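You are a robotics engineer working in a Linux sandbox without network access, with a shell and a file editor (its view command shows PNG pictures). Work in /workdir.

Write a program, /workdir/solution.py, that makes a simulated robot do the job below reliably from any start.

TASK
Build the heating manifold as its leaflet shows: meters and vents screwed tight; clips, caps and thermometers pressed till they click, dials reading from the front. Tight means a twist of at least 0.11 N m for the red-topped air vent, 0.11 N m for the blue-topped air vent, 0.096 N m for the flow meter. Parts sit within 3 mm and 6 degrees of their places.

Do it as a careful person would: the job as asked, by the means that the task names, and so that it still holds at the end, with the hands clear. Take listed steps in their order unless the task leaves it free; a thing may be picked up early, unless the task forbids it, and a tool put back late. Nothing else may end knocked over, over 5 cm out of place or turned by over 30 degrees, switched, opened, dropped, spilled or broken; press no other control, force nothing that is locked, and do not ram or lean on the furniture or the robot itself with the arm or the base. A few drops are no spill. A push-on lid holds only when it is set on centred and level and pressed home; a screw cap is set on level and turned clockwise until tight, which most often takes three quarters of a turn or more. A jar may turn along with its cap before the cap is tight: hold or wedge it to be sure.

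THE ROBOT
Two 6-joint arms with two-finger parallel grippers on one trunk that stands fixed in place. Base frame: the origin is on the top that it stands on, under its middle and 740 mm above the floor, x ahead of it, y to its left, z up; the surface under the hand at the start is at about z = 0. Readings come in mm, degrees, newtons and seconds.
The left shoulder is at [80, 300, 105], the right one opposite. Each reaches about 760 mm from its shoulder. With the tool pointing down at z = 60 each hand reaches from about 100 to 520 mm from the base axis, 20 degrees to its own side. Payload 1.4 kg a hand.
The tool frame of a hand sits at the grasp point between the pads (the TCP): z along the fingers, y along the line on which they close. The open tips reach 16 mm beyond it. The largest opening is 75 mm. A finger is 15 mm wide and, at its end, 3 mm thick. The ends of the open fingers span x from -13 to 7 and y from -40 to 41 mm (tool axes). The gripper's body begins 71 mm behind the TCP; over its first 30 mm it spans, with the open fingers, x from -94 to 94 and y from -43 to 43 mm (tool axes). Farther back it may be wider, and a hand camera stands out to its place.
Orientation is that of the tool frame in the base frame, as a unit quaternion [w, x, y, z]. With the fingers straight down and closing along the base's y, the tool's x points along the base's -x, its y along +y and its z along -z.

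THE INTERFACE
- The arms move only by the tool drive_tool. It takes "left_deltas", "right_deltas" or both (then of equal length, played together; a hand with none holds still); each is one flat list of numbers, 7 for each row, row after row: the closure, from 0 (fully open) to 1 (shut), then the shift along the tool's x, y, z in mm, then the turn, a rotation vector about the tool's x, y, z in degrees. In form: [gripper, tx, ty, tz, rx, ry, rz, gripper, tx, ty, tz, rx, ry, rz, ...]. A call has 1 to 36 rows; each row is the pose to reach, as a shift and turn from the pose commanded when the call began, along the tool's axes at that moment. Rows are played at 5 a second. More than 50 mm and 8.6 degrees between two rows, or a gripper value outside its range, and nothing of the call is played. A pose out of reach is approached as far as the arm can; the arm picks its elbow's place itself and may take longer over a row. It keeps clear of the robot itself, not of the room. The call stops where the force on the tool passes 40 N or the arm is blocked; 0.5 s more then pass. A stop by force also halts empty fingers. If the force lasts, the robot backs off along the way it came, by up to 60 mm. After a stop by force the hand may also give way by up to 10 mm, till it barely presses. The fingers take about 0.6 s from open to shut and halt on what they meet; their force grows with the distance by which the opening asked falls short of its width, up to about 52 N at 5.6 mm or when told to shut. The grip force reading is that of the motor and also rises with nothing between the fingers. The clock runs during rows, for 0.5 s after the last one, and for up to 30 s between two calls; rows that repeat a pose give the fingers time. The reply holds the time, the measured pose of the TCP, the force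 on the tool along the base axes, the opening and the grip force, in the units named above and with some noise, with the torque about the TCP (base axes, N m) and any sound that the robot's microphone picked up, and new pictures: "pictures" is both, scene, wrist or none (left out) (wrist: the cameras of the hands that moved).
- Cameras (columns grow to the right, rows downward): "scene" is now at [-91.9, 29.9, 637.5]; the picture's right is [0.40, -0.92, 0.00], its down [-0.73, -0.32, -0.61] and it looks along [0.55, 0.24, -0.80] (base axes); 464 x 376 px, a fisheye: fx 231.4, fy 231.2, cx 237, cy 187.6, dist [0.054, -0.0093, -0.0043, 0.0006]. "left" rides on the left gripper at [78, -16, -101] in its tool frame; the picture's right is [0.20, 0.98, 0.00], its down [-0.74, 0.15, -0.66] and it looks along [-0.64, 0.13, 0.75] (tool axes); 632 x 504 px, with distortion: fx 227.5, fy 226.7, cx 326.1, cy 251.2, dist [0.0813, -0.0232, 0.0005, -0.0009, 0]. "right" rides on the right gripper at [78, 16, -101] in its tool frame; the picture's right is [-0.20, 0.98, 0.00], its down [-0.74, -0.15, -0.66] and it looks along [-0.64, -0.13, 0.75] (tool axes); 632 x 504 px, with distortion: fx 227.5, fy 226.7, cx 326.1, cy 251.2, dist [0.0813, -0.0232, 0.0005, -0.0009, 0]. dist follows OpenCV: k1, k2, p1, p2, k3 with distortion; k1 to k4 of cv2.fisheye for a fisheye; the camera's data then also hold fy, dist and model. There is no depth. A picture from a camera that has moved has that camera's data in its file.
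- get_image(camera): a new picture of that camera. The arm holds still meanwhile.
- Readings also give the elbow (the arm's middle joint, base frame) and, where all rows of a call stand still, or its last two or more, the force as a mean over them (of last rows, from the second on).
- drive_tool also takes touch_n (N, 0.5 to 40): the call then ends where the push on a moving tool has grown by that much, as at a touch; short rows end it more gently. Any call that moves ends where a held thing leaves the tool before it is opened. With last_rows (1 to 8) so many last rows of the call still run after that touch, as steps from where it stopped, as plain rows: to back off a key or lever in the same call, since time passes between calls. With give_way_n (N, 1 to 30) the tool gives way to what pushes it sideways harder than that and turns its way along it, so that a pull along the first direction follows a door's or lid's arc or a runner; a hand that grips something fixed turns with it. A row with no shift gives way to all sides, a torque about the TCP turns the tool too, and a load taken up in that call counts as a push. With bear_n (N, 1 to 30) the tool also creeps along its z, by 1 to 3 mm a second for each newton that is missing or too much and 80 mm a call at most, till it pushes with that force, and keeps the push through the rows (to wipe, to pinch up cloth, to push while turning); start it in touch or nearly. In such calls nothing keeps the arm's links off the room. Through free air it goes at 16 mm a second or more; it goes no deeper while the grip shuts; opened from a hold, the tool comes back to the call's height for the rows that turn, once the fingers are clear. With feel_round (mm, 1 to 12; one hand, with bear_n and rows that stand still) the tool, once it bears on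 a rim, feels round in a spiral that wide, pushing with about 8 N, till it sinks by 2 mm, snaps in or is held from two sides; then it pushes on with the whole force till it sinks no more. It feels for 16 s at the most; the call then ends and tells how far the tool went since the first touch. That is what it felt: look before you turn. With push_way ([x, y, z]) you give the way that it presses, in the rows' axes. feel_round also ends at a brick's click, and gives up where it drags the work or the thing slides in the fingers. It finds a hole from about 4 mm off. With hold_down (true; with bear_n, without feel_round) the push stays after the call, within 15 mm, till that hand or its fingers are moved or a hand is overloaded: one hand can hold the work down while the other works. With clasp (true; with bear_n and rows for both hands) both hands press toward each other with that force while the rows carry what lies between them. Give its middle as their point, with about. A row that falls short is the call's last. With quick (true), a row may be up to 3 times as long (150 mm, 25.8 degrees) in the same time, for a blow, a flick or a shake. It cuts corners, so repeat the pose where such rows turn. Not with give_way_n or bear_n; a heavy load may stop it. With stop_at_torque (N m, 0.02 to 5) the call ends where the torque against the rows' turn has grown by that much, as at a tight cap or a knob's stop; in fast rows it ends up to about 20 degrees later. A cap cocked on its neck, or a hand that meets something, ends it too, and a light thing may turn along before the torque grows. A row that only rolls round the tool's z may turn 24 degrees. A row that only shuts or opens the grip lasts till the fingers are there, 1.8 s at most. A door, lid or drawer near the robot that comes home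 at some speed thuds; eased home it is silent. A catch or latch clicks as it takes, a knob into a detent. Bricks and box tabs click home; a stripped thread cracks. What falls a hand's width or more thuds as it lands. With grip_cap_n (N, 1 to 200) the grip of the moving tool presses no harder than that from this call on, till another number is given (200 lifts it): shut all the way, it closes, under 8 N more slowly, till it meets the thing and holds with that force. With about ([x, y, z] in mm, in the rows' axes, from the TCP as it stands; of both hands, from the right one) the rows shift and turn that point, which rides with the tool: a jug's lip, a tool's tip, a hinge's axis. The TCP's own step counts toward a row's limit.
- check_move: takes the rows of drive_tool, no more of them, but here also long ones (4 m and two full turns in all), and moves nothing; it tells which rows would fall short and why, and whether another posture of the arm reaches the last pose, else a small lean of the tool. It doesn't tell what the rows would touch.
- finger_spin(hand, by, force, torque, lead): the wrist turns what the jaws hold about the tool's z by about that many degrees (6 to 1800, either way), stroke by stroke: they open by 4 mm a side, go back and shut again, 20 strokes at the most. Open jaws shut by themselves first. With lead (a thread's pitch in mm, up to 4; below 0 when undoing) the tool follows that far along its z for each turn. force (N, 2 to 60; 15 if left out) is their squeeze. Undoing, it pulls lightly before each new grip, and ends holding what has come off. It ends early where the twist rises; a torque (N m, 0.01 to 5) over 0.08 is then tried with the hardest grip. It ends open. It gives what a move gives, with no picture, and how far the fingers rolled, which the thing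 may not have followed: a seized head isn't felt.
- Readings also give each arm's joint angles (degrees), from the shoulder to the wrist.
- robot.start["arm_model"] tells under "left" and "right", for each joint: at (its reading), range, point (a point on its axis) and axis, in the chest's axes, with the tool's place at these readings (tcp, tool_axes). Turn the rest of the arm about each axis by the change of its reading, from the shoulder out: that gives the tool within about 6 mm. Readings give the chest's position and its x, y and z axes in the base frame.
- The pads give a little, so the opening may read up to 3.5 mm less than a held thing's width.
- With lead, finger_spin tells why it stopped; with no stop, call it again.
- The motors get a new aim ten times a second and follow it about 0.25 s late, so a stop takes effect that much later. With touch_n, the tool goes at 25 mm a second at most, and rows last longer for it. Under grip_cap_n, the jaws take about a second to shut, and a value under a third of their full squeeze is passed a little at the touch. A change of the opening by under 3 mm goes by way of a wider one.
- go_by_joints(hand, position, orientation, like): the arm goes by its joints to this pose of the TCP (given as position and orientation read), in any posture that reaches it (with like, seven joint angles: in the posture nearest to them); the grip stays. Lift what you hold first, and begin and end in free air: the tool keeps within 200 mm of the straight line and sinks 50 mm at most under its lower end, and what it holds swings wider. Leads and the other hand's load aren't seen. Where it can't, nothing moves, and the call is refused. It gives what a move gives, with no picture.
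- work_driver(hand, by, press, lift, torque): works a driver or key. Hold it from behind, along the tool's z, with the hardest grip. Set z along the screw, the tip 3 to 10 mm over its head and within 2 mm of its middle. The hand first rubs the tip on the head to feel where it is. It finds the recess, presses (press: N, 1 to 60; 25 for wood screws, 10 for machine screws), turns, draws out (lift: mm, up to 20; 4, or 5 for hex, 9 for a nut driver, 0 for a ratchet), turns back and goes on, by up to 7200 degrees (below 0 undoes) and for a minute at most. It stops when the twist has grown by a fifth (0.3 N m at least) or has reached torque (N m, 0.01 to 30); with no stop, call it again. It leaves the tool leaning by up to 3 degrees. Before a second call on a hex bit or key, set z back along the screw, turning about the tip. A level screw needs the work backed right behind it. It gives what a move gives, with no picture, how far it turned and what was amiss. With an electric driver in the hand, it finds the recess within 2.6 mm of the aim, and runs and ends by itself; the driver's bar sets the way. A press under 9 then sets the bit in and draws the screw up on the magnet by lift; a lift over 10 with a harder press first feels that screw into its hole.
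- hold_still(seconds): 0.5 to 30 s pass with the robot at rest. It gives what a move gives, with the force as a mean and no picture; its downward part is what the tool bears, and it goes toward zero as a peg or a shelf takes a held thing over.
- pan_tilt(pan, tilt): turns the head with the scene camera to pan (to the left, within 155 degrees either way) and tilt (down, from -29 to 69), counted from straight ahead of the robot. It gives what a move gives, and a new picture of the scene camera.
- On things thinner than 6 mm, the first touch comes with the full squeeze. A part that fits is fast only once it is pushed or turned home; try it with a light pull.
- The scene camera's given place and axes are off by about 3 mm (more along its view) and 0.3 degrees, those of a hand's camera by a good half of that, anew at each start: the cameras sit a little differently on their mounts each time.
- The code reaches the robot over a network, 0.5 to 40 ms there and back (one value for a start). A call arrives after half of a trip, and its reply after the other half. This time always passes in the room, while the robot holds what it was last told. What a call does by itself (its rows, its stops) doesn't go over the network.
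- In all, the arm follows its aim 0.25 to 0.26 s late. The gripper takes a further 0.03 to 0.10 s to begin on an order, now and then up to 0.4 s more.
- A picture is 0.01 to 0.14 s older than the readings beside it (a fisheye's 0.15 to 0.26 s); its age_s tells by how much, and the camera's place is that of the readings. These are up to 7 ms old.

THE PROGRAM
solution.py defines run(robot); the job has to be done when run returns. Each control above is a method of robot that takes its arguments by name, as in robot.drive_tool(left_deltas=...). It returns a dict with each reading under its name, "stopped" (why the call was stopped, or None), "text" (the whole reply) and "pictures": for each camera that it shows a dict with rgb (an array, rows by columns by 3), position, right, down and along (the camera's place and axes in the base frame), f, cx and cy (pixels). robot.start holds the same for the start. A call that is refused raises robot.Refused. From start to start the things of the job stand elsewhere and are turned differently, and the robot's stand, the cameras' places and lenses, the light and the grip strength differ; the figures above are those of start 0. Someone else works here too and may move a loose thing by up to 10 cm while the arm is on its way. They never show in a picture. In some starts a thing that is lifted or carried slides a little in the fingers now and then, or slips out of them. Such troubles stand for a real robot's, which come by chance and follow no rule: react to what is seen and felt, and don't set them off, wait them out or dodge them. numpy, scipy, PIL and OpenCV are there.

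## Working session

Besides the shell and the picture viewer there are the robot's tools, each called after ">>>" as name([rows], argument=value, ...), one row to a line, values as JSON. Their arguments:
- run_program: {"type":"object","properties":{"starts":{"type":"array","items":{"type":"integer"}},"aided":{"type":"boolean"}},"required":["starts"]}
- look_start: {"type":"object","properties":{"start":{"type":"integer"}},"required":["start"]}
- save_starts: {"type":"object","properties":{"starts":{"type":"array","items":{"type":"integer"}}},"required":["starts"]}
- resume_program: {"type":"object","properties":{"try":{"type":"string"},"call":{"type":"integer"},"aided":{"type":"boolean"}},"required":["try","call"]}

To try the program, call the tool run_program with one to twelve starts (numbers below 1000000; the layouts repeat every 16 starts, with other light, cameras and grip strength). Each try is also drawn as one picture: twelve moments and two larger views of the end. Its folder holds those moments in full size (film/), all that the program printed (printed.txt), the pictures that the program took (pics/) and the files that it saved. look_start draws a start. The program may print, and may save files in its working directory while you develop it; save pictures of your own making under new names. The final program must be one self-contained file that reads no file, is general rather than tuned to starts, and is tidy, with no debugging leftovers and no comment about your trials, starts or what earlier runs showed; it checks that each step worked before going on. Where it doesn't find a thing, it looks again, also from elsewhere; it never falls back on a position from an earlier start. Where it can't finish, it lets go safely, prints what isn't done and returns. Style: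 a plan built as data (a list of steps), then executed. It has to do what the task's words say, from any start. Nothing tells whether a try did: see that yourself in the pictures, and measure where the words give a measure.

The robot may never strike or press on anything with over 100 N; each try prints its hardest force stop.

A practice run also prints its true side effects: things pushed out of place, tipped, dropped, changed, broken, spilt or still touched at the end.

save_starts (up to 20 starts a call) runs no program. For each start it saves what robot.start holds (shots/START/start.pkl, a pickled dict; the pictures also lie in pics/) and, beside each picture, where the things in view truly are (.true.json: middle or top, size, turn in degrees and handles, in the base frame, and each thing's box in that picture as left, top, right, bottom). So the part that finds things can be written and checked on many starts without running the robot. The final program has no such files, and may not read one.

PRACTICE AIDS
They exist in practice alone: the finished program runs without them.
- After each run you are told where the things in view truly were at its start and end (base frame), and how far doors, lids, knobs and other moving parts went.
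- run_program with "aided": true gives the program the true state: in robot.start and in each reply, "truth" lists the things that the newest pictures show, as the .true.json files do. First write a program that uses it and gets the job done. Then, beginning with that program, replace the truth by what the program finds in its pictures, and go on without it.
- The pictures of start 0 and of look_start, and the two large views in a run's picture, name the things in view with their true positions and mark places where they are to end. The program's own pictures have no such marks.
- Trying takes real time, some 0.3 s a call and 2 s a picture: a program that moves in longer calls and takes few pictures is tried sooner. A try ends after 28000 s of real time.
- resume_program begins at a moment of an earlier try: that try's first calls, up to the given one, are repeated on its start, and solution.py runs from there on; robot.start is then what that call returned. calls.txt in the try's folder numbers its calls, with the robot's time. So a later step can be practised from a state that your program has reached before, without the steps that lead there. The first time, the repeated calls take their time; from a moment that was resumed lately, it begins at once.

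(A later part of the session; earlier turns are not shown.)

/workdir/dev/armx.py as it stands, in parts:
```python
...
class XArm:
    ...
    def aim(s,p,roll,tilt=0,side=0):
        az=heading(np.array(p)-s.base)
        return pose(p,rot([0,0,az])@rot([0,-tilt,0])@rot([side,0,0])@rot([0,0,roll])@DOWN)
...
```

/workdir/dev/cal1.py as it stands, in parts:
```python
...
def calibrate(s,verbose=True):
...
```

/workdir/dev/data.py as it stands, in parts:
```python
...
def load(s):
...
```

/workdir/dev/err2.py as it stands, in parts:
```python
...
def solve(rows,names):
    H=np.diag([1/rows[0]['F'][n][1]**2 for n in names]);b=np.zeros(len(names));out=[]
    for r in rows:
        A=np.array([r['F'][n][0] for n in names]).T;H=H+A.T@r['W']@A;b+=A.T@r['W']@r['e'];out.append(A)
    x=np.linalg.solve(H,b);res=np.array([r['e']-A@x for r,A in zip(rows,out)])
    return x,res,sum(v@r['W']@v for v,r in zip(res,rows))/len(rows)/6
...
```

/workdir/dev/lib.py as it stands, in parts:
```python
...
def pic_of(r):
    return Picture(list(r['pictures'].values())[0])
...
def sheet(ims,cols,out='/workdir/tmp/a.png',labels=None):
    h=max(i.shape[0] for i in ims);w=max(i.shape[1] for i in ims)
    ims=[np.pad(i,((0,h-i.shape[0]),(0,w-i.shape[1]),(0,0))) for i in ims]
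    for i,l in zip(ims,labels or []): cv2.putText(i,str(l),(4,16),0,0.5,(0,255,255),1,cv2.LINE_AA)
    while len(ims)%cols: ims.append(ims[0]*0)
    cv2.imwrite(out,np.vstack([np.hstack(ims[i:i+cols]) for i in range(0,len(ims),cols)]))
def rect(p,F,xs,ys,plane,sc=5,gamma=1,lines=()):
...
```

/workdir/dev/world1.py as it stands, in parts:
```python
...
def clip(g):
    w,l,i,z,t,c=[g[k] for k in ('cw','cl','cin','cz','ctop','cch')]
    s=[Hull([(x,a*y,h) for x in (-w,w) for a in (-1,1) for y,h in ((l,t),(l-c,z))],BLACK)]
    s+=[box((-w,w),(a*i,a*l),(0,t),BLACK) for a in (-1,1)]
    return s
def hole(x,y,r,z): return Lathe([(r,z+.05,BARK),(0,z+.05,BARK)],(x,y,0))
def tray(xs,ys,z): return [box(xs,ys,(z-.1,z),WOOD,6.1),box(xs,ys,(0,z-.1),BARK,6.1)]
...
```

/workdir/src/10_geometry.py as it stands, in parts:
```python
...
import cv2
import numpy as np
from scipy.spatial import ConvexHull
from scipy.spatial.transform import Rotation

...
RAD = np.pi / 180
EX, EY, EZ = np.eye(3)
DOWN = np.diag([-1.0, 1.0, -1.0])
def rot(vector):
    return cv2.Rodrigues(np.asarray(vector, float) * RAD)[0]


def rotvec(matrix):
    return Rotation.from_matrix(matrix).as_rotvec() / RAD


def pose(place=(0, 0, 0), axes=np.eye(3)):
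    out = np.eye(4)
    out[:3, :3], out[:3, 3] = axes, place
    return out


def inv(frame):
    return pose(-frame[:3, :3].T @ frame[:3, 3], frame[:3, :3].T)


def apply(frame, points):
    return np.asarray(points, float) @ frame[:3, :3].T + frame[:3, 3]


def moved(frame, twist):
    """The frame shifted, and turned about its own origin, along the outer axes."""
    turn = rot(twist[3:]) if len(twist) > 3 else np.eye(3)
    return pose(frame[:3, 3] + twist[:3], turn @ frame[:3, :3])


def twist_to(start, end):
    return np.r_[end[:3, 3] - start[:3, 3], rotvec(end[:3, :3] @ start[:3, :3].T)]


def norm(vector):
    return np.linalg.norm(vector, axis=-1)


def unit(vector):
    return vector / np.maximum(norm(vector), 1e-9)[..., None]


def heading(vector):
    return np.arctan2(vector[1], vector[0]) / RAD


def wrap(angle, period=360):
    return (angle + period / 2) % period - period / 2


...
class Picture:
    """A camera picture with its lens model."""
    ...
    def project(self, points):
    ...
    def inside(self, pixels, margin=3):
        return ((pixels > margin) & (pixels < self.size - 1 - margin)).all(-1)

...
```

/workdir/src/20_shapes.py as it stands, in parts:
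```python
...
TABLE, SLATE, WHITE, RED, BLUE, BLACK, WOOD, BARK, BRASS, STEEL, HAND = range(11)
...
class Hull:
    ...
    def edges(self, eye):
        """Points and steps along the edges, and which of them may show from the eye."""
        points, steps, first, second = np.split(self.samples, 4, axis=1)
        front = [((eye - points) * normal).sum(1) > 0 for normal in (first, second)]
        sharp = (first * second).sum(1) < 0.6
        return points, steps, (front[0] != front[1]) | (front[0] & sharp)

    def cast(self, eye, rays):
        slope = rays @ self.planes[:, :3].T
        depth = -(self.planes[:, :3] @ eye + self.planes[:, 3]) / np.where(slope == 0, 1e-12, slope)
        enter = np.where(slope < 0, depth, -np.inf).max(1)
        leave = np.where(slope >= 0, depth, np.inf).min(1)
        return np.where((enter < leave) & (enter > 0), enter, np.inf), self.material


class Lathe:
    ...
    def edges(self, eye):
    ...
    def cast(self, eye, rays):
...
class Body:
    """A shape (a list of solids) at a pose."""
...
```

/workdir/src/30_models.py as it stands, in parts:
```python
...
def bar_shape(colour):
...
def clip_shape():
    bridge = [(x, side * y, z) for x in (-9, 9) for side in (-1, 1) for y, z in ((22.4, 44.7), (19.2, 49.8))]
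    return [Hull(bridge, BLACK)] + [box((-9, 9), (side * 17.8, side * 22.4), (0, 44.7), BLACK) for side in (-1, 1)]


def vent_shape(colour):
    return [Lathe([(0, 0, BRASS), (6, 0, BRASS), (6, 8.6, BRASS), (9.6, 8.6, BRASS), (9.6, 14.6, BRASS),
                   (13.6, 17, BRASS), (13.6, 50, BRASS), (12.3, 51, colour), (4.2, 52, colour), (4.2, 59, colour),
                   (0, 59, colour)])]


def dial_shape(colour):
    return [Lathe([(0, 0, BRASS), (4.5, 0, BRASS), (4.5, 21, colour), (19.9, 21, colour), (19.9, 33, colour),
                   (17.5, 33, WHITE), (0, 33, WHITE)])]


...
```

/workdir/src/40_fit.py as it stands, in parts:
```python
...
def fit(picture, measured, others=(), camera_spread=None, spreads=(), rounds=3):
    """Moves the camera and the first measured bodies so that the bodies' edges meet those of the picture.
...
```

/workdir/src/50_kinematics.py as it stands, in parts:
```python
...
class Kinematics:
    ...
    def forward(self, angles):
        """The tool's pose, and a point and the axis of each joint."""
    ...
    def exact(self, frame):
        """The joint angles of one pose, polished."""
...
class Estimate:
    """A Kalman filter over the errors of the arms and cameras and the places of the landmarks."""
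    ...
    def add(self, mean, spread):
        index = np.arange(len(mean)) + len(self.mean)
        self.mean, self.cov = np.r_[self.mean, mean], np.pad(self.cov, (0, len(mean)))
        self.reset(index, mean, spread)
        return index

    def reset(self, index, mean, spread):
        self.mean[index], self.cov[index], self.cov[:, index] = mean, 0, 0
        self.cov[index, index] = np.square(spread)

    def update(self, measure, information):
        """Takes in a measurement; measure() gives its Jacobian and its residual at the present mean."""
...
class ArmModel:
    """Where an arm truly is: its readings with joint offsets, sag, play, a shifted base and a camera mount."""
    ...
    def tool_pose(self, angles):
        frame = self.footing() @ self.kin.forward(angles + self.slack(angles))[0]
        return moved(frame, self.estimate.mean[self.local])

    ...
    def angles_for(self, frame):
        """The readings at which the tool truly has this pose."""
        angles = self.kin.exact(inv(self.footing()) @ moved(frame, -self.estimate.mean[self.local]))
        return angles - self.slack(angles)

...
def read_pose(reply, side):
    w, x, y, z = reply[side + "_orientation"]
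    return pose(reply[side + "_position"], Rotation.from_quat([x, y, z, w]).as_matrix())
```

```bash
cd /workdir; cat dev/cal1.py dev/data.py dev/lib.py; cat solution.py | tail -120
```

```text
from data import *
def at(x,y,z,a): return pose((x,y,z),rot(EZ*a))
PLANAR=np.eye(6)[:,[0,1,5]]
def hand_bodies(T,width):
    return [Body(FINGER_SHAPES[s],T@pose((0,s*width/2,0)),True) for s in (-1,1)]+[Body(PALM_SHAPE,T,True)]
SH={'red-ended manifold bar':bar_shape(RED),'blue-ended manifold bar':bar_shape(BLUE),'valve insert':INSERT_SHAPE,'bar clip':clip_shape(),'flow meter':METER_SHAPE,'valve cap':CAP_SHAPE,'red-topped air vent':vent_shape(RED),'blue-topped air vent':vent_shape(BLUE)}
def truth_bodies(U):
    B=[];d=sorted([t for t in U if 'therm' in t['name']],key=lambda t:-t['centre'][0])
    for t in U:
        if t.get('tilt') or 'foot_top_z' not in t: continue
        sh=SH.get(t['name']) or dial_shape(RED if t is d[0] and t['centre'][0]>340 else BLUE)
        T=at(*t['centre'][:2],t['foot_top_z'][0],t['yaw'])
        if 'manifold' in t['name']: T=T@pose((1.4,0,0))
        B.append(Body(sh,T));B[-1].name=t['name']
    return B
class Mark(Body):
    def __init__(s,E,shape,x,y,z,a,sd):
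        s.shape,s.E,s.z,s.held=shape,E,z,False;s.index=E.add([x,y,a],sd);s.sync()
    def sync(s): x,y,a=s.E.mean[s.index];s.pose=at(x,y,s.z,a)
def locate(E,p,predict,jac,marks,others):
    p.pose=predict();J=jac();C=J@E.cov@J.T;S=np.linalg.cholesky(C*2+1e-6*np.eye(6))
    Ss=[np.linalg.cholesky(E.cov[np.ix_(m.index,m.index)]*2+1e-6*np.eye(3)) for m in marks]
    p0=p.pose
    state,gained,sup,wt=fit(p,marks,others,S,[PLANAR@s for s in Ss])
    from scipy.linalg import block_diag
    Si=np.linalg.inv(block_diag(S,*Ss));n=len(state)
    raw=np.linalg.solve(gained+1e-4*np.eye(n),(gained+np.eye(n))@state)
    if sup@wt>25 and sup@wt/wt.sum()>0.3:
        extra=np.linalg.solve(Si,raw-state)
        cam=p.pose;got=[np.r_[m.pose[:2,3],heading(m.pose[:,0])] for m in marks]
        def measure():
            res=np.r_[twist_to(predict(),cam),np.concatenate([np.r_[g[:2]-E.mean[m.index][:2],wrap(g[2]-E.mean[m.index][2])] for g,m in zip(got,marks)])]+extra
            return np.vstack([jac()]+[np.eye(len(E.mean))[m.index] for m in marks]),res
        E.update(measure,Si.T@gained@Si/4)
    for m in marks: m.sync()
    p.pose=predict()
    return twist_to(p0,p.pose),sup,wt,np.sqrt(np.diag(C))
def calibrate(s,verbose=True):
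    st,L,U=load(s);E=Estimate();M={h:ArmModel(st,h,E) for h in ('left','right')}
    m=np.array([t['centre'] for t in U if t['name']=='flow meter']);px,py=m[0,0]-65,m[:,1].max()+217
    bb=[t for t in U if 'manifold' in t['name'] and t['centre'][2]>40][-1];LT=at(*bb['centre'][:2],0,bb['yaw'])@pose((1.4,-80 if 'red' in bb['name'] else 0,0))
    marks=[Mark(E,PLATE_SHAPE,px,py,0,0,[.01]*3),Mark(E,tray_shape(300,230,BAR_HOLES),*LT[:3,3],bb['yaw'],[3,3,1]),Mark(E,tray_shape(280,250,PART_HOLES),px+30,py-310,0,0,[3,3,.7])]
    B=truth_bodies(U);out=[]
    sc=E.add(np.zeros(6),[3,3,4,.3,.3,.3])
    for r in L[2:]+L[:2]:
        p=pic_of(r);h=r['hand']
        if h=='scene':
            o=[];res=locate(E,p,lambda:moved(p.given,E.mean[sc]),lambda:np.eye(len(E.mean))[sc],marks,B)
        else:
            A=M[h];q=A.kin.exact(read_pose(r,h));A.sense=np.sign(q-getattr(A,'q',q));A.q=q;A.unsettle()
            o=hand_bodies(A.tool_pose(q),r[h+'_gripper_width'])
            res=locate(E,p,lambda:A.camera_pose(q),lambda:A.camera_jacobian(q),marks,B+o);o=hand_bodies(A.tool_pose(q),r[h+'_gripper_width'])
        out.append((p,h,o,res))
        if verbose: print(s,h[0],res[0].round(1),'sd',res[3].round(1),res[1].round(2),res[2].round())
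    return E,M,marks,B,out
if __name__=='__main__':
    for s in map(int,sys.argv[1:]):
        t=time.time();E,M,marks,B,out=calibrate(s);print(time.time()-t,[E.mean[m.index] for m in marks])
        for h in M: print(h,E.mean[M[h].offsets],E.mean[M[h].stand],E.mean[M[h].mount],np.sqrt(np.diag(E.cov))[M[h].mount])
from lib import *
def load(s):
    d=glob.glob('/workdir/runs/00[89]_start%d'%s)[0];L=pickle.load(open(d+'/log.pkl','rb'));st=pickle.load(open(d+'/start.pkl','rb'))
    T={}
    for r in [st]+L:
        for t in r.get('truth',[]): T[t['name'],round(t['centre'][0]/8),round(t['centre'][1]/8)]=t
    U=[]
    for t in T.values():
        if not any(u['name']==t['name'] and norm(np.array(u['centre'])-t['centre'])<9 for u in U): U.append(t)
    return st,[r for r in L if r['pictures']],U
if __name__=='__main__':
    for s in range(16):
        st,L,U=load(s);m=np.array([t['centre'] for t in U if t['name']=='flow meter'])
        print(s,len(L),len(U),'plate',m[0,0]-65,m[:,1].max()+217,'|',' '.join('%s(%d,%d,%d)%s'%(t['name'].replace('-topped air ','').replace('valve ','').replace('dial ','')[:5],*t['centre'],'L%d'%t['tilt'] if t.get('tilt') else '') for t in U if 'insert' in t['name'] or 'vent' in t['name'] or 'therm' in t['name'] or t.get('tilt')))
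import glob,pickle,sys,time,json,os
for _f in sorted(glob.glob('/workdir/src/*.py')):
    exec(compile(open(_f).read(),_f,'exec'))
np.set_printoptions(suppress=True,precision=2,linewidth=170)
def pic_of(r):
    return Picture(list(r['pictures'].values())[0])
def overlay(pic,bodies,others=(),sc=2,crop=None,allpts=False,flip=False):
    im=cv2.resize(pic.rgb[:,:,::-1].copy(),None,fx=sc,fy=sc,interpolation=cv2.INTER_CUBIC)
    if bodies:
        e=Edges(pic,bodies,others)
        if len(e.points):
            e.search(3,2);t,_=e.match(np.zeros(len(e.points)),0.8)
            for p,n,ok in zip(e.pixels,e.normals,t>0.3):
                a=(p+.5)*sc-.5;d=n[::-1]*[1,-1]*(1.0 if sc<3 else 2)
                cv2.line(im,tuple(((a-d)*16).astype(int)),tuple(((a+d)*16).astype(int)),(0,255,0) if ok else (255,0,255),1,cv2.LINE_AA,4)
    if crop is not None:
        x0,y0,x1,y1=[int(v*sc) for v in crop]
        im=cv2.copyMakeBorder(im,600,600,600,600,0)[y0+600:y1+600,x0+600:x1+600]
    return im[::-1,::-1].copy() if flip else im.copy()
def sheet(ims,cols,out='/workdir/tmp/a.png',labels=None):
    h=max(i.shape[0] for i in ims);w=max(i.shape[1] for i in ims)
    ims=[np.pad(i,((0,h-i.shape[0]),(0,w-i.shape[1]),(0,0))) for i in ims]
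    for i,l in zip(ims,labels or []): cv2.putText(i,str(l),(4,16),0,0.5,(0,255,255),1,cv2.LINE_AA)
    while len(ims)%cols: ims.append(ims[0]*0)
    cv2.imwrite(out,np.vstack([np.hstack(ims[i:i+cols]) for i in range(0,len(ims),cols)]))
def rect(p,F,xs,ys,plane,sc=5,gamma=1,lines=()):
    X,Y=np.meshgrid(np.arange(xs[0],xs[1],1/sc),np.arange(ys[1],ys[0],-1/sc))
    pts=plane(X,Y);px=p.project(apply(F,pts.reshape(-1,3))).reshape(X.shape+(2,)).astype(np.float32)
    im=cv2.remap((255*(p.rgb[:,:,::-1]/255.)**gamma).astype(np.uint8),px,None,cv2.INTER_CUBIC)
    for x in range(int(np.ceil(xs[0]/10))*10,xs[1],10):
        u=int((x-xs[0])*sc);cv2.line(im,(u,0),(u,im.shape[0] if x==0 else 8),(255,0,255),1);cv2.putText(im,str(x),(u+2,16),0,.33,(255,0,0),1)
        for y in range(int(np.ceil(ys[0]/10))*10,ys[1],10): cv2.circle(im,(u,int((ys[1]-y)*sc)),1,(0,0,255),-1)
    for y in range(int(np.ceil(ys[0]/10))*10,ys[1],10):
        v=int((ys[1]-y)*sc);cv2.line(im,(0,v),(im.shape[1] if y==0 else 10,v),(255,0,255),1);cv2.putText(im,str(y),(12,v+4),0,.33,(255,0,0),1)
    return im
def signed_angle(a, b, axis):
    return np.arctan2((np.cross(a, b) * axis).sum(-1), (a * b).sum(-1)) / RAD


class Kinematics:
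    """A yaw joint, three parallel pitch joints and a wrist of two joints whose axes meet."""

    def __init__(self, start, side):
        model = start["arm_model"][side]
        chest = np.array(start["chest position"])
        self.at, self.range = np.array(model["at"])[JOINTS], np.array(model["range"])[JOINTS]
        self.points, self.axes = np.array(model["point"])[JOINTS] + chest, unit(np.array(model["axis"])[JOINTS])
        self.tool = pose(model["tcp"] + chest, Rotation.from_matrix(np.array(model["tool_axes"]).T).as_matrix())
        self.base = self.points[0] * [1, 1, 0]
        self.wrist = self.points[5] + self.axes[5] * ((self.points[4] - self.points[5]) @ self.axes[5])

    def forward(self, angles):
        """The tool's pose, and a point and the axis of each joint."""
        frame, points, axes = np.eye(4), [], []
        for point, axis, change in zip(self.points, self.axes, angles - self.at):
            points.append(apply(frame, point))
            axes.append(frame[:3, :3] @ axis)
            turn = rot(axis * change)
            frame = frame @ pose(point - turn @ point, turn)
        return frame @ self.tool, np.array(points), np.array(axes)

    def inverse(self, poses):
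        """Joint angles for an array of tool poses, and the degrees left to the nearest joint limit."""
        yaw_axis, across, side_axis, roll_axis = self.axes[[0, 1, 4, 5]]
        motion = poses @ inv(self.tool)
        wrist = motion[..., :3, :3] @ self.wrist + motion[..., :3, 3] - self.base
        yaw = signed_angle((self.wrist - self.base) * [1, 1, 0], wrist * [1, 1, 0], yaw_axis)
        back = turns(yaw_axis, -yaw)
        spin, wrist = back @ motion[..., :3, :3], turned(back, wrist) + self.base
        roll_now = spin @ roll_axis
        side_now = unit(np.cross(across, roll_now)) * np.sign(np.cross(across, roll_axis) @ side_axis)
        pitch = signed_angle(side_axis, side_now, across)
        pitched = turns(across, pitch)
        side = signed_angle(pitched @ roll_axis, roll_now, side_now)
        roll = signed_angle(side_now, spin @ side_axis, roll_now)
        upper, fore = np.diff(self.points[1:4], axis=0)
        reach = wrist + pitched @ (self.points[3] - self.wrist) - self.points[1]
        cosine = (norm(reach) ** 2 - upper @ upper - fore @ fore) / (2 * norm(upper) * norm(fore))
        elbow = np.arccos(np.clip(cosine, -1, 1)) / RAD - signed_angle(upper, fore, across)
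        shoulder = signed_angle(upper + turns(across, elbow) @ fore, reach, across)
        angles = self.at + np.stack([yaw, shoulder, elbow, pitch - shoulder - elbow, side, roll], -1)
        margin = np.minimum(angles - self.range[:, 0], self.range[:, 1] - angles).min(-1)
        return angles, np.minimum(margin, (0.99 - cosine) * 200)

    def sweep(self, start, end):
        """Poses along an arc about the arm's base, with the wrist's joints turning evenly."""
        first, last = self.inverse(np.array([start, end]))[0]
        a, b = start[:3, 3] - self.base, end[:3, 3] - self.base
        path = []
        for t in np.linspace(0, 1, 25)[1:-1]:
            radius = norm(a[:2]) * (1 - t) + norm(b[:2]) * t
            place = self.base + rot(EZ * (heading(a) + t * wrap(heading(b) - heading(a)))) @ (EX * radius)
            frame = self.forward(first + t * (last - first))[0]
            turn = rot(EZ * (heading(place - self.base) - heading(frame[:3, 3] - self.base)))
            path.append(pose(place + EZ * (a[2] + t * (b[2] - a[2])), turn @ frame[:3, :3]))
        return path + [end]


def paced(path, stride, turn):
    """Rows along a path of poses, at most stride mm and turn degrees apart, easing in and out."""
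    twists = [twist_to(a, b) for a, b in zip(path, path[1:])]
    marks = np.cumsum([0] + [max(norm(t[:3]) / stride, norm(t[3:]) / turn, 1e-6) for t in twists])
    count = int(np.ceil(marks[-1] + (1 if marks[-1] > 0.5 else 0)))
    speeds = np.minimum(1, 0.5 * np.minimum(np.arange(count) + 1, count - np.arange(count)))
    rows = []
    for mark in np.cumsum(speeds) / speeds.sum() * marks[-1]:
        i = min(np.searchsorted(marks, mark, "right") - 1, len(twists) - 1)
        rows.append(moved(path[i], twists[i] * (mark - marks[i]) / (marks[i + 1] - marks[i])))
    return rows
import os, pickle, time
LOG=[]
def read_pose(r,h):
    w,x,y,z=r[h+'_orientation']
    return pose(r[h+'_position'],Rotation.from_quat([x,y,z,w]).as_matrix())
class XArm:
    def __init__(s,robot,h,kin=None):
        s.r=robot;s.h=h;s.kin=kin or Kinematics(robot.start,h);s.cmd=read_pose(robot.start,h);s.grip=0.;s.last=robot.start;s.base=s.kin.base
    def joints(s,T):
        x,y,z,w=Rotation.from_matrix(T[:3,:3]).as_quat()
        s.last=s.r.go_by_joints(hand=s.h,position=[float(v) for v in T[:3,3]],orientation=[float(v) for v in (w,x,y,z)]);s.cmd=T
    def rows(s,rows,**kw):
        while rows:
            part,rows=rows[:36],rows[36:];flat=[]
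            for T in part:
                D=inv(s.cmd)@T;flat+=[s.grip,*D[:3,3],*rotvec(D[:3,:3])]
            r=s.r.drive_tool(**{s.h+'_deltas':[float(x) for x in flat]},**(kw if not rows else {}));s.cmd=part[-1];s.last=r
            bad=r['stopped'] or 'out of reach' in r['text']
            r['cmd']=s.cmd;r['hand']=s.h
            if bad:
                print('STOP',[l for l in r['text'].split('\n') if 'reach' in l],r['stopped']);s.cmd=read_pose(r,s.h);break
        LOG.append(r);return r
    def go(s,T,hold=1,line=False,**kw):
        path=[s.cmd,T] if line else [s.cmd]+s.kin.sweep(s.cmd,T)
        return s.rows(paced(path,45,8)+[T]*hold,**kw)
    def aim(s,p,roll,tilt=0,side=0):
        az=heading(np.array(p)-s.base)
        return pose(p,rot([0,0,az])@rot([0,-tilt,0])@rot([side,0,0])@rot([0,0,roll])@DOWN)
    def view(s,p,roll,tilt=0,side=0,**kw):
        for t in range(tilt,70,2):
            T=s.aim(p,roll,t,side)
            if s.kin.inverse(T)[1]>3 and s.kin.inverse(np.array(s.kin.sweep(s.cmd,T)))[1].min()>0: return s.go(T,pictures='wrist',**kw)
        print('skip',p,roll)
def save(): pickle.dump(LOG,open('log.pkl','wb'))
def run(robot):
    L=XArm(robot,'left');R=XArm(robot,'right')
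    for A,s in ((L,1),(R,-1)):
        up=A.aim([370,300*s,190],0,20);A.go(up,line=True,hold=0)
        A.go(A.aim([130,s*550,200],0,20),pictures='wrist')
    r=robot.pan_tilt(pan=0,tilt=55);r['hand']='scene';LOG.append(r)
    m=np.array([t['centre'] for t in r['truth'] if t['name']=='flow meter']);P=np.array([m[:,0].mean()-65,m[:,1].max()+217])
    for A,s in ((R,-1),(L,1)):
        for (dx,dy),roll,tilt,z in (((20,330*s),-50*s,15,165),((-30,250*s),60*s,5,140),((0,100*s),-80*s,10,140),((-20,20*s),0,35,150),((20,0),80*s,15,130)):
            A.view([P[0]+dx,P[1]+dy,z],roll,tilt)
        A.go(A.aim([130,s*550,200],0,20))
    pickle.dump(robot.start,open('start.pkl','wb'));save();print('end')
```

View /workdir/start0/pics/000_scene.png

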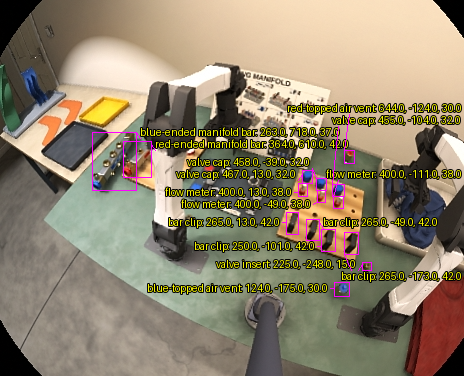

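```bash
cd /workdir; export OMP_NUM_THREADS=1 OPENBLAS_NUM_THREADS=1; cat > dev/s1.py <<'E'
from data import *
ims=[]
for s in range(16):
    st,L,U=load(s);ims.append(pic_of(L[2]).rgb[20:330,:,::-1])
sheet(ims[:9],3,'tmp/a.png',range(9));sheet(ims[9:],3,'tmp/b.png',range(9,16))
st,L,U=load(4)
for t in U: print(t)
print(L[3]['text'])
E
python dev/s1.py; ls tmp pics
```

```text
{'name': 'red-ended manifold bar', 'centre': [356.0, 479.0, 42.0], 'size': [293.0, 34.0, 74.0], 'yaw': -1.0, 'tilt': 0, 'foot_top_z': [5.0, 79.0]}
{'name': 'blue-ended manifold bar', 'centre': [355.0, 399.0, 42.0], 'size': [293.0, 34.0, 74.0], 'yaw': -1.0, 'tilt': 0, 'foot_top_z': [5.0, 79.0]}
{'name': 'valve insert', 'centre': [200.0, -175.0, 15.0], 'size': [20.0, 20.0, 29.0], 'yaw': 146.0, 'tilt': 0, 'foot_top_z': [0.0, 29.0]}
{'name': 'valve insert', 'centre': [279.0, -414.0, 15.0], 'size': [20.0, 20.0, 29.0], 'yaw': 89.0, 'tilt': 0, 'foot_top_z': [0.0, 29.0]}
{'name': 'bar clip', 'centre': [276.0, -129.0, 42.0], 'size': [18.0, 45.0, 50.0], 'yaw': 164.0, 'tilt': 0, 'foot_top_z': [17.0, 67.0]}
{'name': 'bar clip', 'centre': [265.0, -199.0, 42.0], 'size': [18.0, 45.0, 50.0], 'yaw': -90.0, 'tilt': 0, 'foot_top_z': [17.0, 67.0]}
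{'name': 'bar clip', 'centre': [265.0, -261.0, 42.0], 'size': [18.0, 45.0, 50.0], 'yaw': -90.0, 'tilt': 0, 'foot_top_z': [17.0, 67.0]}
{'name': 'bar clip', 'centre': [265.0, -323.0, 42.0], 'size': [18.0, 45.0, 50.0], 'yaw': -90.0, 'tilt': 0, 'foot_top_z': [17.0, 67.0]}
{'name': 'flow meter', 'centre': [400.0, -137.0, 38.0], 'size': [21.0, 21.0, 57.0], 'yaw': -90.0, 'tilt': 0, 'foot_top_z': [9.0, 66.0]}
{'name': 'flow meter', 'centre': [400.0, -199.0, 38.0], 'size': [21.0, 21.0, 57.0], 'yaw': -90.0, 'tilt': 0, 'foot_top_z': [9.0, 66.0]}
{'name': 'flow meter', 'centre': [400.0, -261.0, 38.0], 'size': [21.0, 21.0, 57.0], 'yaw': -90.0, 'tilt': 0, 'foot_top_z': [9.0, 66.0]}
{'name': 'valve cap', 'centre': [485.0, -131.0, 32.0], 'size': [33.0, 31.0, 30.0], 'yaw': -94.0, 'tilt': 0, 'foot_top_z': [17.0, 47.0]}
{'name': 'valve cap', 'centre': [467.0, -199.0, 32.0], 'size': [33.0, 31.0, 30.0], 'yaw': -90.0, 'tilt': 0, 'foot_top_z': [17.0, 47.0]}
{'name': 'valve cap', 'centre': [467.0, -261.0, 32.0], 'size': [33.0, 31.0, 30.0], 'yaw': -90.0, 'tilt': 0, 'foot_top_z': [17.0, 47.0]}
{'name': 'red-topped air vent', 'centre': [483.0, -58.0, 30.0], 'size': [28.0, 28.0, 59.0], 'yaw': 158.0, 'tilt': 0, 'foot_top_z': [0.0, 59.0]}
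{'name': 'blue-topped air vent', 'centre': [153.0, -199.0, 30.0], 'size': [28.0, 28.0, 59.0], 'yaw': 68.0, 'tilt': 0, 'foot_top_z': [0.0, 59.0]}
{'name': 'dial thermometer', 'centre': [405.0, 321.0, 22.0], 'size': [40.0, 40.0, 33.0], 'yaw': -91.0, 'tilt': 0, 'foot_top_z': [5.0, 38.0]}
{'name': 'valve insert', 'centre': [186.0, 5.0, 15.0], 'size': [20.0, 20.0, 29.0], 'yaw': -109.0, 'tilt': 0, 'foot_top_z': [0.0, 29.0]}
time: 13.9
left_position: [129.5, 550.2, 198.8]
left_orientation: [0.137, -0.595, 0.785, 0.107]
left_wrist_force: [1.5, 0.3, 1.1]
left_torque: [0.03, 0.01, 0.01]
left_gripper_width: 74.9
left_grasp_force: 0.1
left_joint angles: [-74.3, -9.2, 0.0, 95.9, 73.4, 90.3, 0.0]
left_elbow: [54.4, 279.5, 366.9]
right_position: [354.0, -250.2, 165.6]
right_orientation: [0.124, -0.491, 0.861, -0.045]
right_wrist_force: [-0.4, -0.2, 0.2]
right_torque: [-0.03, 0.01, -0.02]
right_gripper_width: 75.0
right_grasp_force: 0.2
right_joint angles: [16.4, -1.1, 0.0, 96.6, 69.4, 91.7, -43.2]
right_elbow: [74.4, -296.2, 368.7]
right joints allow a turn about the tool's z of: [170.0, -70.0]
chest position: [-0.2, -0.1, 104.9]
chest axes: [[1.0, 0.0, 0.0], [0.0, 1.0, 0.0], [0.0, 0.0, 1.0]]
head pan, tilt: [0.0, 54.9]
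pics:

tmp:
a.png
b.png
err.pkl
plate1.pkl
sc0.png
sc1.png
sc2.png
sc3.png
world2.pkl
world3.pkl
world4.pkl
world_p0.pkl
```

View /workdir/tmp/a.png

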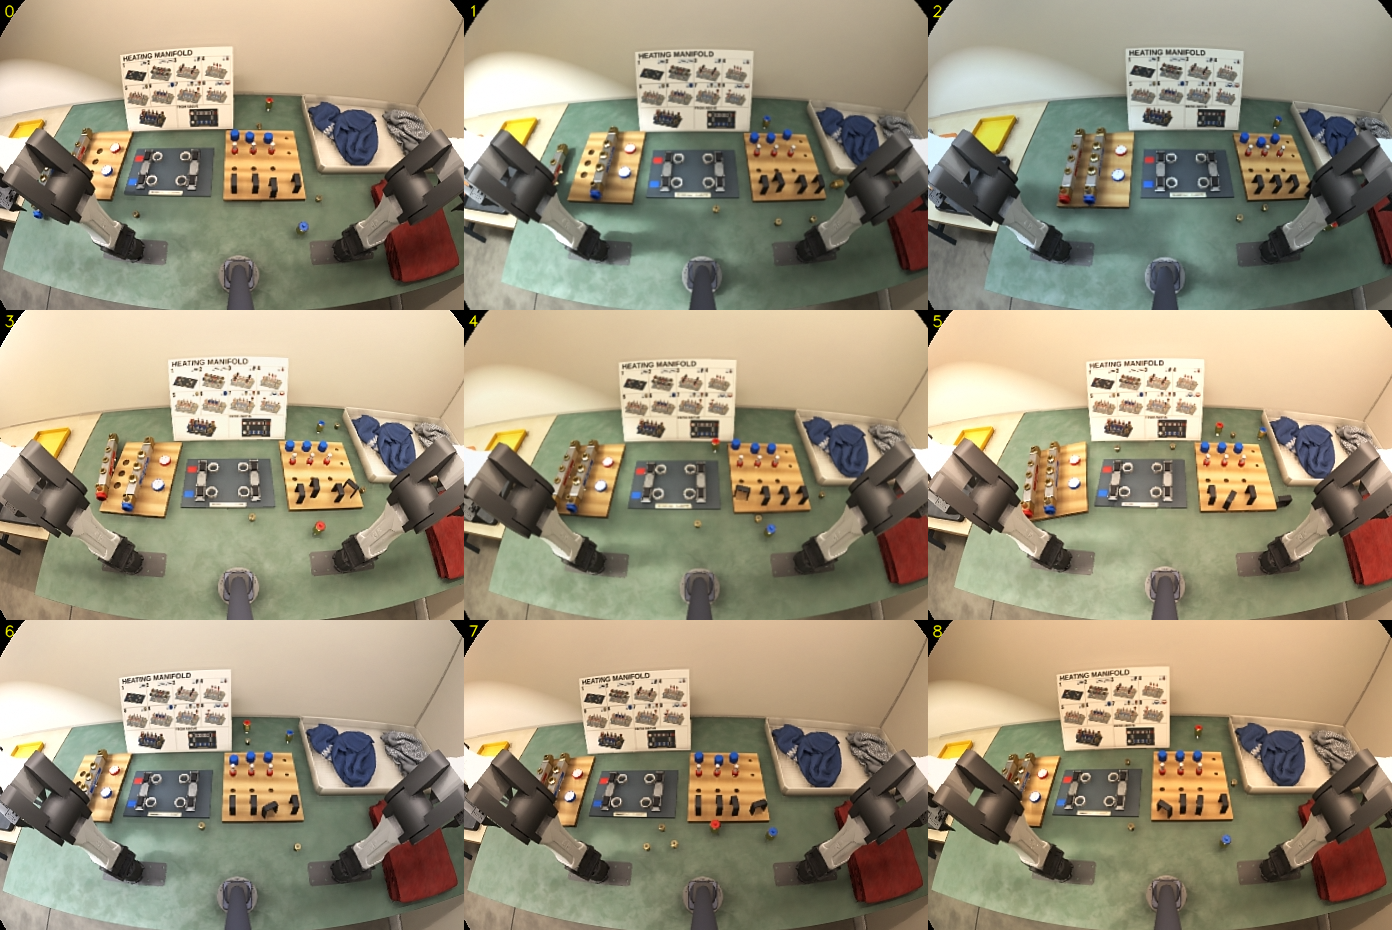

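```bash
cd /workdir; export OMP_NUM_THREADS=1 OPENBLAS_NUM_THREADS=1; cat > dev/s2.py <<'E'
from cal1 import *
ims=[];lab=[]
for s in range(16):
    st,L,U=load(s)
    for t in U:
        if t.get('tilt') or ('therm' in t['name'] and s in (5,0,7)): print(s,t)
for s in (0,2,4,5,7,9):
    E,M,marks,B,out=calibrate(s,False)
    for b in B:
        if 'therm' in b.name:
            c=apply(b.pose,[0,0,33])
            def q(o):
                p=o[0];w=p.pose[:3,3]-c
                return w[2]/norm(w)**3*p.inside(p.project(c),30)*(cast(B+o[2],p.pose[:3,3],unit(-w)[None])[0][0]>norm(w)-3)
            p=max(out,key=q)[0]
            ims.append(rect(p,pose(c,rot(EZ*-90)),(-25,25),(-25,25),lambda X,Y:np.stack([X,Y,0*X],-1),sc=4));lab.append('%d y%d'%(s,heading(b.pose[:,0])))
sheet(ims,6,labels=lab)
E
python dev/s2.py; sed -n 1,200p runs/007_start4/calls.txt | cut -c1-200 | head -5
```

```text
0 {'name': 'valve insert', 'centre': [536.0, -78.0, 10.0], 'size': [20.0, 20.0, 29.0], 'yaw': -94.0, 'tilt': 81, 'foot_top_z': [-6.0, 26.0]}
0 {'name': 'dial thermometer', 'centre': [415.0, 452.0, 22.0], 'size': [40.0, 40.0, 33.0], 'yaw': -90.0, 'tilt': 0, 'foot_top_z': [5.0, 38.0]}
1 {'name': 'red-topped air vent', 'centre': [279.0, -465.0, 14.0], 'size': [28.0, 28.0, 59.0], 'yaw': 10.0, 'tilt': 90, 'foot_top_z': [-1.0, 29.0]}
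5 {'name': 'bar clip', 'centre': [251.0, -381.0, 23.0], 'size': [18.0, 45.0, 50.0], 'yaw': -175.0, 'tilt': 90, 'foot_top_z': [0.0, 45.0]}
5 {'name': 'dial thermometer', 'centre': [405.0, 322.0, 22.0], 'size': [40.0, 40.0, 33.0], 'yaw': -77.0, 'tilt': 0, 'foot_top_z': [5.0, 38.0]}
5 {'name': 'dial thermometer', 'centre': [307.0, 299.0, 22.0], 'size': [40.0, 40.0, 33.0], 'yaw': -77.0, 'tilt': 0, 'foot_top_z': [5.0, 38.0]}
9 {'name': 'blue-topped air vent', 'centre': [565.0, -263.0, 14.0], 'size': [28.0, 28.0, 59.0], 'yaw': 90.0, 'tilt': 90, 'foot_top_z': [-4.0, 32.0]}
1 1.2 s go_by_joints
2 2.3 s go_by_joints
3 6.8 s drive_tool
4 9.9 s drive_tool
5 9.9 s get_image
```

View /workdir/tmp/a.png

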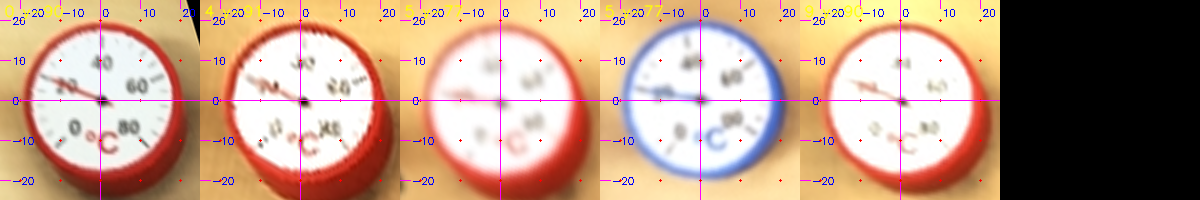

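```bash
cd /workdir; cat > src/35_kinds.py <<'E'


# ---------------------------------------------------------------------------
# Kinds of parts: how each may rest and be gripped
# ---------------------------------------------------------------------------

TILTS = np.arange(-105, 106, 7.5)


def about_z(angle):
    return pose(axes=rot(EZ * angle))


def resting(height, turn=(0, 0, 0), middle=0.0):
    """A part's pose over a point of a level surface; the point of its axis at middle is at that height."""
    return pose(EZ * height, rot(turn)) @ pose(-EZ * middle)


class Grip:
    """A way to hold a part: the fingertips at a point of it, turned about its axis and tilted."""

    def __init__(self, point, width, spin, tilt, depth, cost):
        self.point, self.width, self.tilt, self.depth = np.array(point, float), width, tilt, depth
        self.frame = pose(point, rot(EZ * spin) @ rot(-EY * tilt) @ DOWN) @ pose(-EZ * depth)
        self.cost = cost + ((tilt - 12) / 25) ** 2


def grips(point, width, spins=(0,), tilts=TILTS, depth=8.0, cost=0.0):
    return [Grip(point, width, spin, tilt, depth, cost) for spin in spins for tilt in tilts]


class Kind:
    """A kind of part. It looks the same at so many turns about its z, and sinks so far into a tray's hole."""

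    def __init__(self, name, shape, turns, holds, rests=(), sink=0.0, load=0.0):
        self.name, self.shape, self.grips, self.sink, self.load = name, shape, holds, sink, load
        self.turns = np.array([about_z(360 * i / turns) for i in range(turns)])
        self.round = turns > 2
        self.rests = [np.eye(4), *rests]
        self.outline = Body(shape, np.eye(4)).edges(EZ * 1e3)[0]
        self.middle = (self.outline.min(0) + self.outline.max(0)) / 2
        self.radius = norm(self.outline - self.middle).max()
        self.hull = self.outline[np.unique(np.round(self.outline / 5), axis=0, return_index=True)[1]]


def bar_kind(name, colour):
    return Kind(name, bar_shape(colour), 1, grips((0, 0, 36), 32, (0, 180), np.arange(-15, 23, 7.5), 3), sink=12, load=0.5)


def vent_kind(name, colour):
    holds = grips((0, 0, 37), 27) + grips((0, 0, 44), 27, cost=0.5)
    return Kind(name, vent_shape(colour), 24, holds, [resting(13.6, (0, 90, 0), 30)], 8.6)


def dial_kind(name, colour):
    holds = grips((0, 0, 27), 40, np.arange(0, 360, 15), np.arange(-45, 61, 15))
    return Kind(name, dial_shape(colour), 1, holds, sink=12)


RED_BAR, BLUE_BAR = bar_kind("red bar", RED), bar_kind("blue bar", BLUE)
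RED_VENT, BLUE_VENT = vent_kind("red vent", RED), vent_kind("blue vent", BLUE)
RED_DIAL, BLUE_DIAL = dial_kind("red thermometer", RED), dial_kind("blue thermometer", BLUE)
CLIP = Kind("clip", clip_shape(), 2,
            grips((0, 0, 38), 45) + grips((0, 20, 36), 18, (90, 270), cost=6),
            [resting(22.4, (90, 0, 0), 25), resting(9, (0, 90, 0), 25), resting(24.8, (180, 0, 0), 25)])
METER = Kind("flow meter", METER_SHAPE, 24, grips((0, 0, 21), 21, depth=9) + grips((0, 0, 42), 13, cost=1.5),
             [resting(10.7, (0, 95, 0), 27.4)], 8)
INSERT = Kind("valve insert", INSERT_SHAPE, 24, grips((0, 0, 18), 19, depth=12),
              [resting(9.5, (0, 81, 0), 11.3)], 11.3)
CAP = Kind("valve cap", CAP_SHAPE, 24, grips((0, 0, 17), 32, depth=9),
           [resting(16, (0, 90, 0), 15), resting(15, (180, 0, 0), 15)])
KINDS = [RED_BAR, BLUE_BAR, CLIP, METER, INSERT, CAP, RED_VENT, BLUE_VENT, RED_DIAL, BLUE_DIAL]
E
cat > src/60_arm.py <<'E'


# ---------------------------------------------------------------------------
# Moving an arm
# ---------------------------------------------------------------------------

FULL_OPENING = 75.0


def between(start, end, stride, turn=8.0):
    """Poses on the straight way from start to end, at most stride mm and turn degrees apart."""
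    twist = twist_to(start, end)
    count = int(max(norm(twist[:3]) / stride, norm(twist[3:]) / turn)) + 1
    return [moved(start, twist * (i + 1) / count) for i in range(count)]


class Arm:
    """One arm. Paths are lists of joint readings; poses are where the tool truly is."""

    LAG = np.array([0.18, 0.4, 0.35, 0.25, 0.15, 0.3])
    SPRINGS = np.array([80, 80, 80, 10, 10, 10]) * RAD

    def __init__(self, robot, side, estimate):
        self.robot, self.side, self.sign = robot, side, 1 if side == "left" else -1
        self.model = ArmModel(robot.start, side, estimate)
        self.kin = self.model.kin
        self.opening, self.sounds, self.held = FULL_OPENING, [], None
        self.note(robot.start)
        self.aim = self.angles

    @property
    def pose(self):
        return self.model.tool_pose(self.angles)

    def note(self, reply):
        self.angles = self.kin.exact(read_pose(reply, self.side))
        self.width = reply[self.side + "_gripper_width"]
        self.reply = reply

    def send(self, aims, openings=None, **options):
        """Plays one row for each aim. Tells whether all of them were played."""
        poses = [self.kin.forward(aim)[0] for aim in aims]
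        openings = [self.opening] * len(aims) if openings is None else openings
        for first in range(0, len(aims), 36):
            origin, rows = inv(self.kin.forward(self.aim)[0]), []
            for frame, opening in zip(poses[first:first + 36], openings[first:first + 36]):
                step = origin @ frame
                rows += [np.clip(1 - opening / FULL_OPENING, 0, 1), *step[:3, 3], *rotvec(step[:3, :3])]
            self.note(self.robot.drive_tool(**{self.side + "_deltas": [float(x) for x in rows]}, **options))
            self.opening = openings[first:first + 36][-1]
            if self.reply["stopped"] or "out of reach" in self.reply["text"]:
                self.aim = self.angles
                return False
            self.aim = aims[first:first + 36][-1]
        return True

    def led(self, path):
        """The aims for a path: each joint's aim runs ahead by what its friction holds back."""
        aims, last = [], self.angles
        lead = np.clip(self.aim - self.angles, -self.LAG, self.LAG)
        for angles in path:
            moving = abs(angles - last) > 0.03
            self.model.sense = np.where(moving, np.sign(angles - last), self.model.sense)
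            lead = np.where(moving, self.LAG * self.model.sense, lead)
            last = np.where(moving, angles, last)
            aims.append(angles + lead)
        return aims

    def paced(self, corners, stride=42.0, turn=7.2):
        """A path through these joint readings, in rows that ease in and out."""
        corners = [self.angles, *corners]
        fine = np.vstack([np.linspace(a, b, 12, endpoint=False) for a, b in zip(corners, corners[1:])] + corners[-1:])
        poses = [self.kin.forward(angles)[0] for angles in fine]
        steps = np.array([twist_to(a, b) for a, b in zip(poses, poses[1:])])
        marks = np.r_[0, np.cumsum(np.maximum(norm(steps[:, :3]) / stride, norm(steps[:, 3:]) / turn) + 1e-6)]
        count = int(np.ceil(marks[-1] + 1))
        speeds = np.minimum(1, 0.5 * np.minimum(np.arange(count) + 1, count - np.arange(count)))
        wanted = np.cumsum(speeds) / speeds.sum() * marks[-1]
        return list(np.stack([np.interp(wanted, marks, joint) for joint in fine.T], 1))

    def follow(self, path, rest=1, **options):
        """Follows a path through free air."""
        self.aim = self.angles + np.clip(self.aim - self.angles, -self.LAG, self.LAG)
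        return self.send(self.led(path + path[-1:] * rest), **options)

    def line(self, goal, stride=15.0, start=None):
        return [self.model.angles_for(frame) for frame in between(self.pose if start is None else start, goal, stride, 6)]

    def settle(self, goal, within=0.5):
        """Brings the tool to rest close to a nearby pose."""
        for _ in range(3):
            error = twist_to(self.pose, goal)
            if norm(error[:3] * [1, 1, 0.5]) < within and norm(error[3:]) < 0.8:
                break
            self.follow(self.line(goal, 5))

    def pushing(self, angles, point, force):
        """By how much the aims must lie beyond these readings for the tool to push with this force."""
        _, points, axes = self.kin.forward(angles)
        return (np.cross(axes, point - points) @ force) / 1000 / self.SPRINGS

    def open_to(self, opening):
        self.send([self.aim] * 3, [opening] * 3)

    def bodies(self):
        fingers = [Body(FINGER_SHAPES[s], self.pose @ pose(EY * s * self.width / 2), True) for s in (-1, 1)]
        return fingers + [Body(PALM_SHAPE, self.pose, True)]

    def camera_pose(self):
        return self.model.camera_pose(self.angles)

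    def camera_jacobian(self):
        return self.model.camera_jacobian(self.angles)

    def picture(self):
        return Picture(self.robot.get_image(camera=self.side)["pictures"][self.side])


class Head:
    """The scene camera."""

    def __init__(self, estimate):
        self.estimate, self.error = estimate, estimate.add(np.zeros(6), [3, 3, 4, 0.3, 0.3, 0.3])
        self.given = np.eye(4)

    def take(self, reply):
        picture = Picture(reply["pictures"]["scene"])
        self.given = picture.given
        return picture

    def camera_pose(self):
        return moved(self.given, self.estimate.mean[self.error])

    def camera_jacobian(self):
        return np.eye(len(self.estimate.mean))[self.error]
E
cat > src/65_world.py <<'E'


# ---------------------------------------------------------------------------
# What is where, and how much room there is around it
# ---------------------------------------------------------------------------

PLANAR = np.eye(6)[:, [0, 1, 5]]
CELL, CORNER, CELLS = 2.0, np.array([-240.0, -900.0]), (560, 930)
MARGINS = np.array([1, 2, 4, 6, 9, 13, 18, 24])


def level_pose(x, y, z, yaw):
    return pose((x, y, z), rot(EZ * yaw))


def cells_of(points):
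    cells = np.clip(np.rint((points[..., :2] - CORNER) / CELL).astype(int), 0, np.array(CELLS) - 1)
    return cells[..., 0], cells[..., 1]


class Thing(Body):
    """A part, the plate or a tray. One that serves as a landmark has its place in the estimate."""

    def __init__(self, shape, frame, kind=None, holes=()):
        super().__init__(shape, frame)
        self.kind, self.holes = kind, holes
        self.index, self.fitted, self.relief = None, False, (None, None)

    @property
    def middle(self):
        return apply(self.pose, self.kind.middle)

    @property
    def upright(self):
        return self.pose[2, 2] > 0.95

    def place(self):
        return np.r_[self.pose[:2, 3], heading(self.pose[:, 0])]

    def tops(self):
        """The cells that it covers and its height over them."""
        if self.relief[0] is None or abs(apply(self.relief[0], np.eye(3) * 150) - apply(self.pose, np.eye(3) * 150)).max() > 0.5:
            outline = self.edges(EZ * 1e4)[0]
            xs, ys = [np.arange(cell.min(), cell.max() + 1) for cell in cells_of(outline)]
            grid = np.stack(np.meshgrid(xs, ys, indexing="ij"), -1).reshape(-1, 2)
            eye = np.r_[outline.mean(0)[:2], 1e5]
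            rays = unit(np.c_[grid * CELL + CORNER, np.zeros(len(grid))] - eye)
            depth = cast([self], eye, rays)[0]
            hit = np.isfinite(depth)
            self.relief = self.pose, (grid[hit, 0], grid[hit, 1], eye[2] + depth[hit] * rays[hit, 2])
        return self.relief[1]


class Room:
    """A map of heights, swollen by each of the margins."""

    def __init__(self, heights):
        self.heights = heights
        layers = []
        for margin in MARGINS:
            kernel = cv2.getStructuringElement(cv2.MORPH_ELLIPSE, (2 * int(margin / CELL) + 1,) * 2)
            layers.append(cv2.dilate(heights, kernel) + np.float32(margin))
        self.layers = np.stack(layers, -1)

    def around(self, points):
        """The margin that each point keeps."""
        return np.r_[0, MARGINS][(points[..., 2:] > self.layers[cells_of(points)]).sum(-1)]


class World:
    """The things on the table."""

    def __init__(self):
        self.estimate = Estimate()
        self.plate, self.trays, self.parts = None, [], []
        self.clutter = np.zeros(CELLS, np.float32)

    @property
    def things(self):
        return [thing for thing in [self.plate, *self.trays, *self.parts] if thing and not thing.held]

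    def room(self, without=()):
        return Room(self.heights(without))

    def heights(self, without=()):
        heights = self.clutter.copy()
        for thing in self.things:
            if thing not in without:
                x, y, z = thing.tops()
                heights[x, y] = np.maximum(heights[x, y], z)
        return heights

    def mark(self, thing, spread):
        """Makes a landmark of a thing, known to within this spread of x, y and yaw."""
        if thing.index is None:
            thing.index = self.estimate.add(thing.place(), spread)
        self.estimate.reset(thing.index, thing.place(), spread)

    def sync(self):
        for thing in self.things:
            if thing.index is not None:
                x, y, yaw = self.estimate.mean[thing.index]
                thing.pose = level_pose(x, y, thing.pose[2, 3], yaw)

    def locate(self, picture, camera, hand=()):
        """Lays the landmarks on the picture, and learns from that where they and the camera are."""
        estimate = self.estimate
        marks = [thing for thing in self.things if thing.index is not None]
        others = [thing for thing in self.things if thing.index is None] + list(hand)
        picture.pose = camera.camera_pose()

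        def jacobian():
            return np.vstack([camera.camera_jacobian()] + [np.eye(len(estimate.mean))[m.index] for m in marks])

        cov = jacobian() @ estimate.cov @ jacobian().T * 2 + 1e-6 * np.eye(6 + 3 * len(marks))
        bounds = [0, *range(6, len(cov) + 1, 3)]
        roots = [np.linalg.cholesky(cov[a:b, a:b]) for a, b in zip(bounds, bounds[1:])]
        state, gained, support, weight = fit(picture, marks, others, roots[0], [PLANAR @ r for r in roots[1:]])
        good = support @ weight > max(25, 0.3 * weight.sum())
        if good:
            root = block_diag(*roots)
            beyond = root @ (np.linalg.solve(gained + 1e-4 * np.eye(len(state)), gained @ state + state) - state)
            eye, places = picture.pose, [m.place() for m in marks]

            def measure():
                errors = [wrap(place - estimate.mean[m.index]) for place, m in zip(places, marks)]
                return jacobian(), np.concatenate([twist_to(camera.camera_pose(), eye), *errors]) + beyond

            estimate.update(measure, np.linalg.inv(root).T @ gained @ np.linalg.inv(root) / 4)
        self.sync()
        picture.pose = camera.camera_pose()
        return good
E
python - <<'E'
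import re
p='/workdir/src/10_geometry.py';s=open(p).read()
s=s.replace("import numpy as np\n","import numpy as np\nfrom scipy.linalg import block_diag\n");open(p,'w').write(s)
E
export OMP_NUM_THREADS=1 OPENBLAS_NUM_THREADS=1; cat > dev/t4.py <<'E'
from lib import *
for k in KINDS: print(k.name,len(k.grips),len(k.hull),k.middle,[round(apply(r,k.outline)[:,2].min(),1) for r in k.rests])
E
time python dev/t4.py
```

```text
red bar 12 691 [-1.4 -0.  37. ] [np.float64(0.0)]
blue bar 12 853 [-1.4 -0.  37. ] [np.float64(0.0)]
clip 87 90 [ 0.   0.  24.9] [np.float64(0.0), np.float64(0.0), np.float64(-0.0), np.float64(0.0)]
flow meter 58 87 [ 0.   0.  28.5] [np.float64(0.0), np.float64(0.0)]
valve insert 29 56 [ 0.   0.  14.5] [np.float64(0.0), np.float64(0.1)]
valve cap 29 76 [ 0.  0. 15.] [np.float64(0.0), np.float64(-0.0), np.float64(0.0)]
red vent 58 112 [ 0.   0.  29.5] [np.float64(0.0), np.float64(0.0)]
blue vent 58 112 [ 0.   0.  29.5] [np.float64(0.0), np.float64(0.0)]
red thermometer 192 81 [ 0.   0.  16.5] [np.float64(0.0)]
blue thermometer 192 81 [ 0.   0.  16.5] [np.float64(0.0)]
real	0m0.595s
user	0m0.483s
sys	0m0.060s
```

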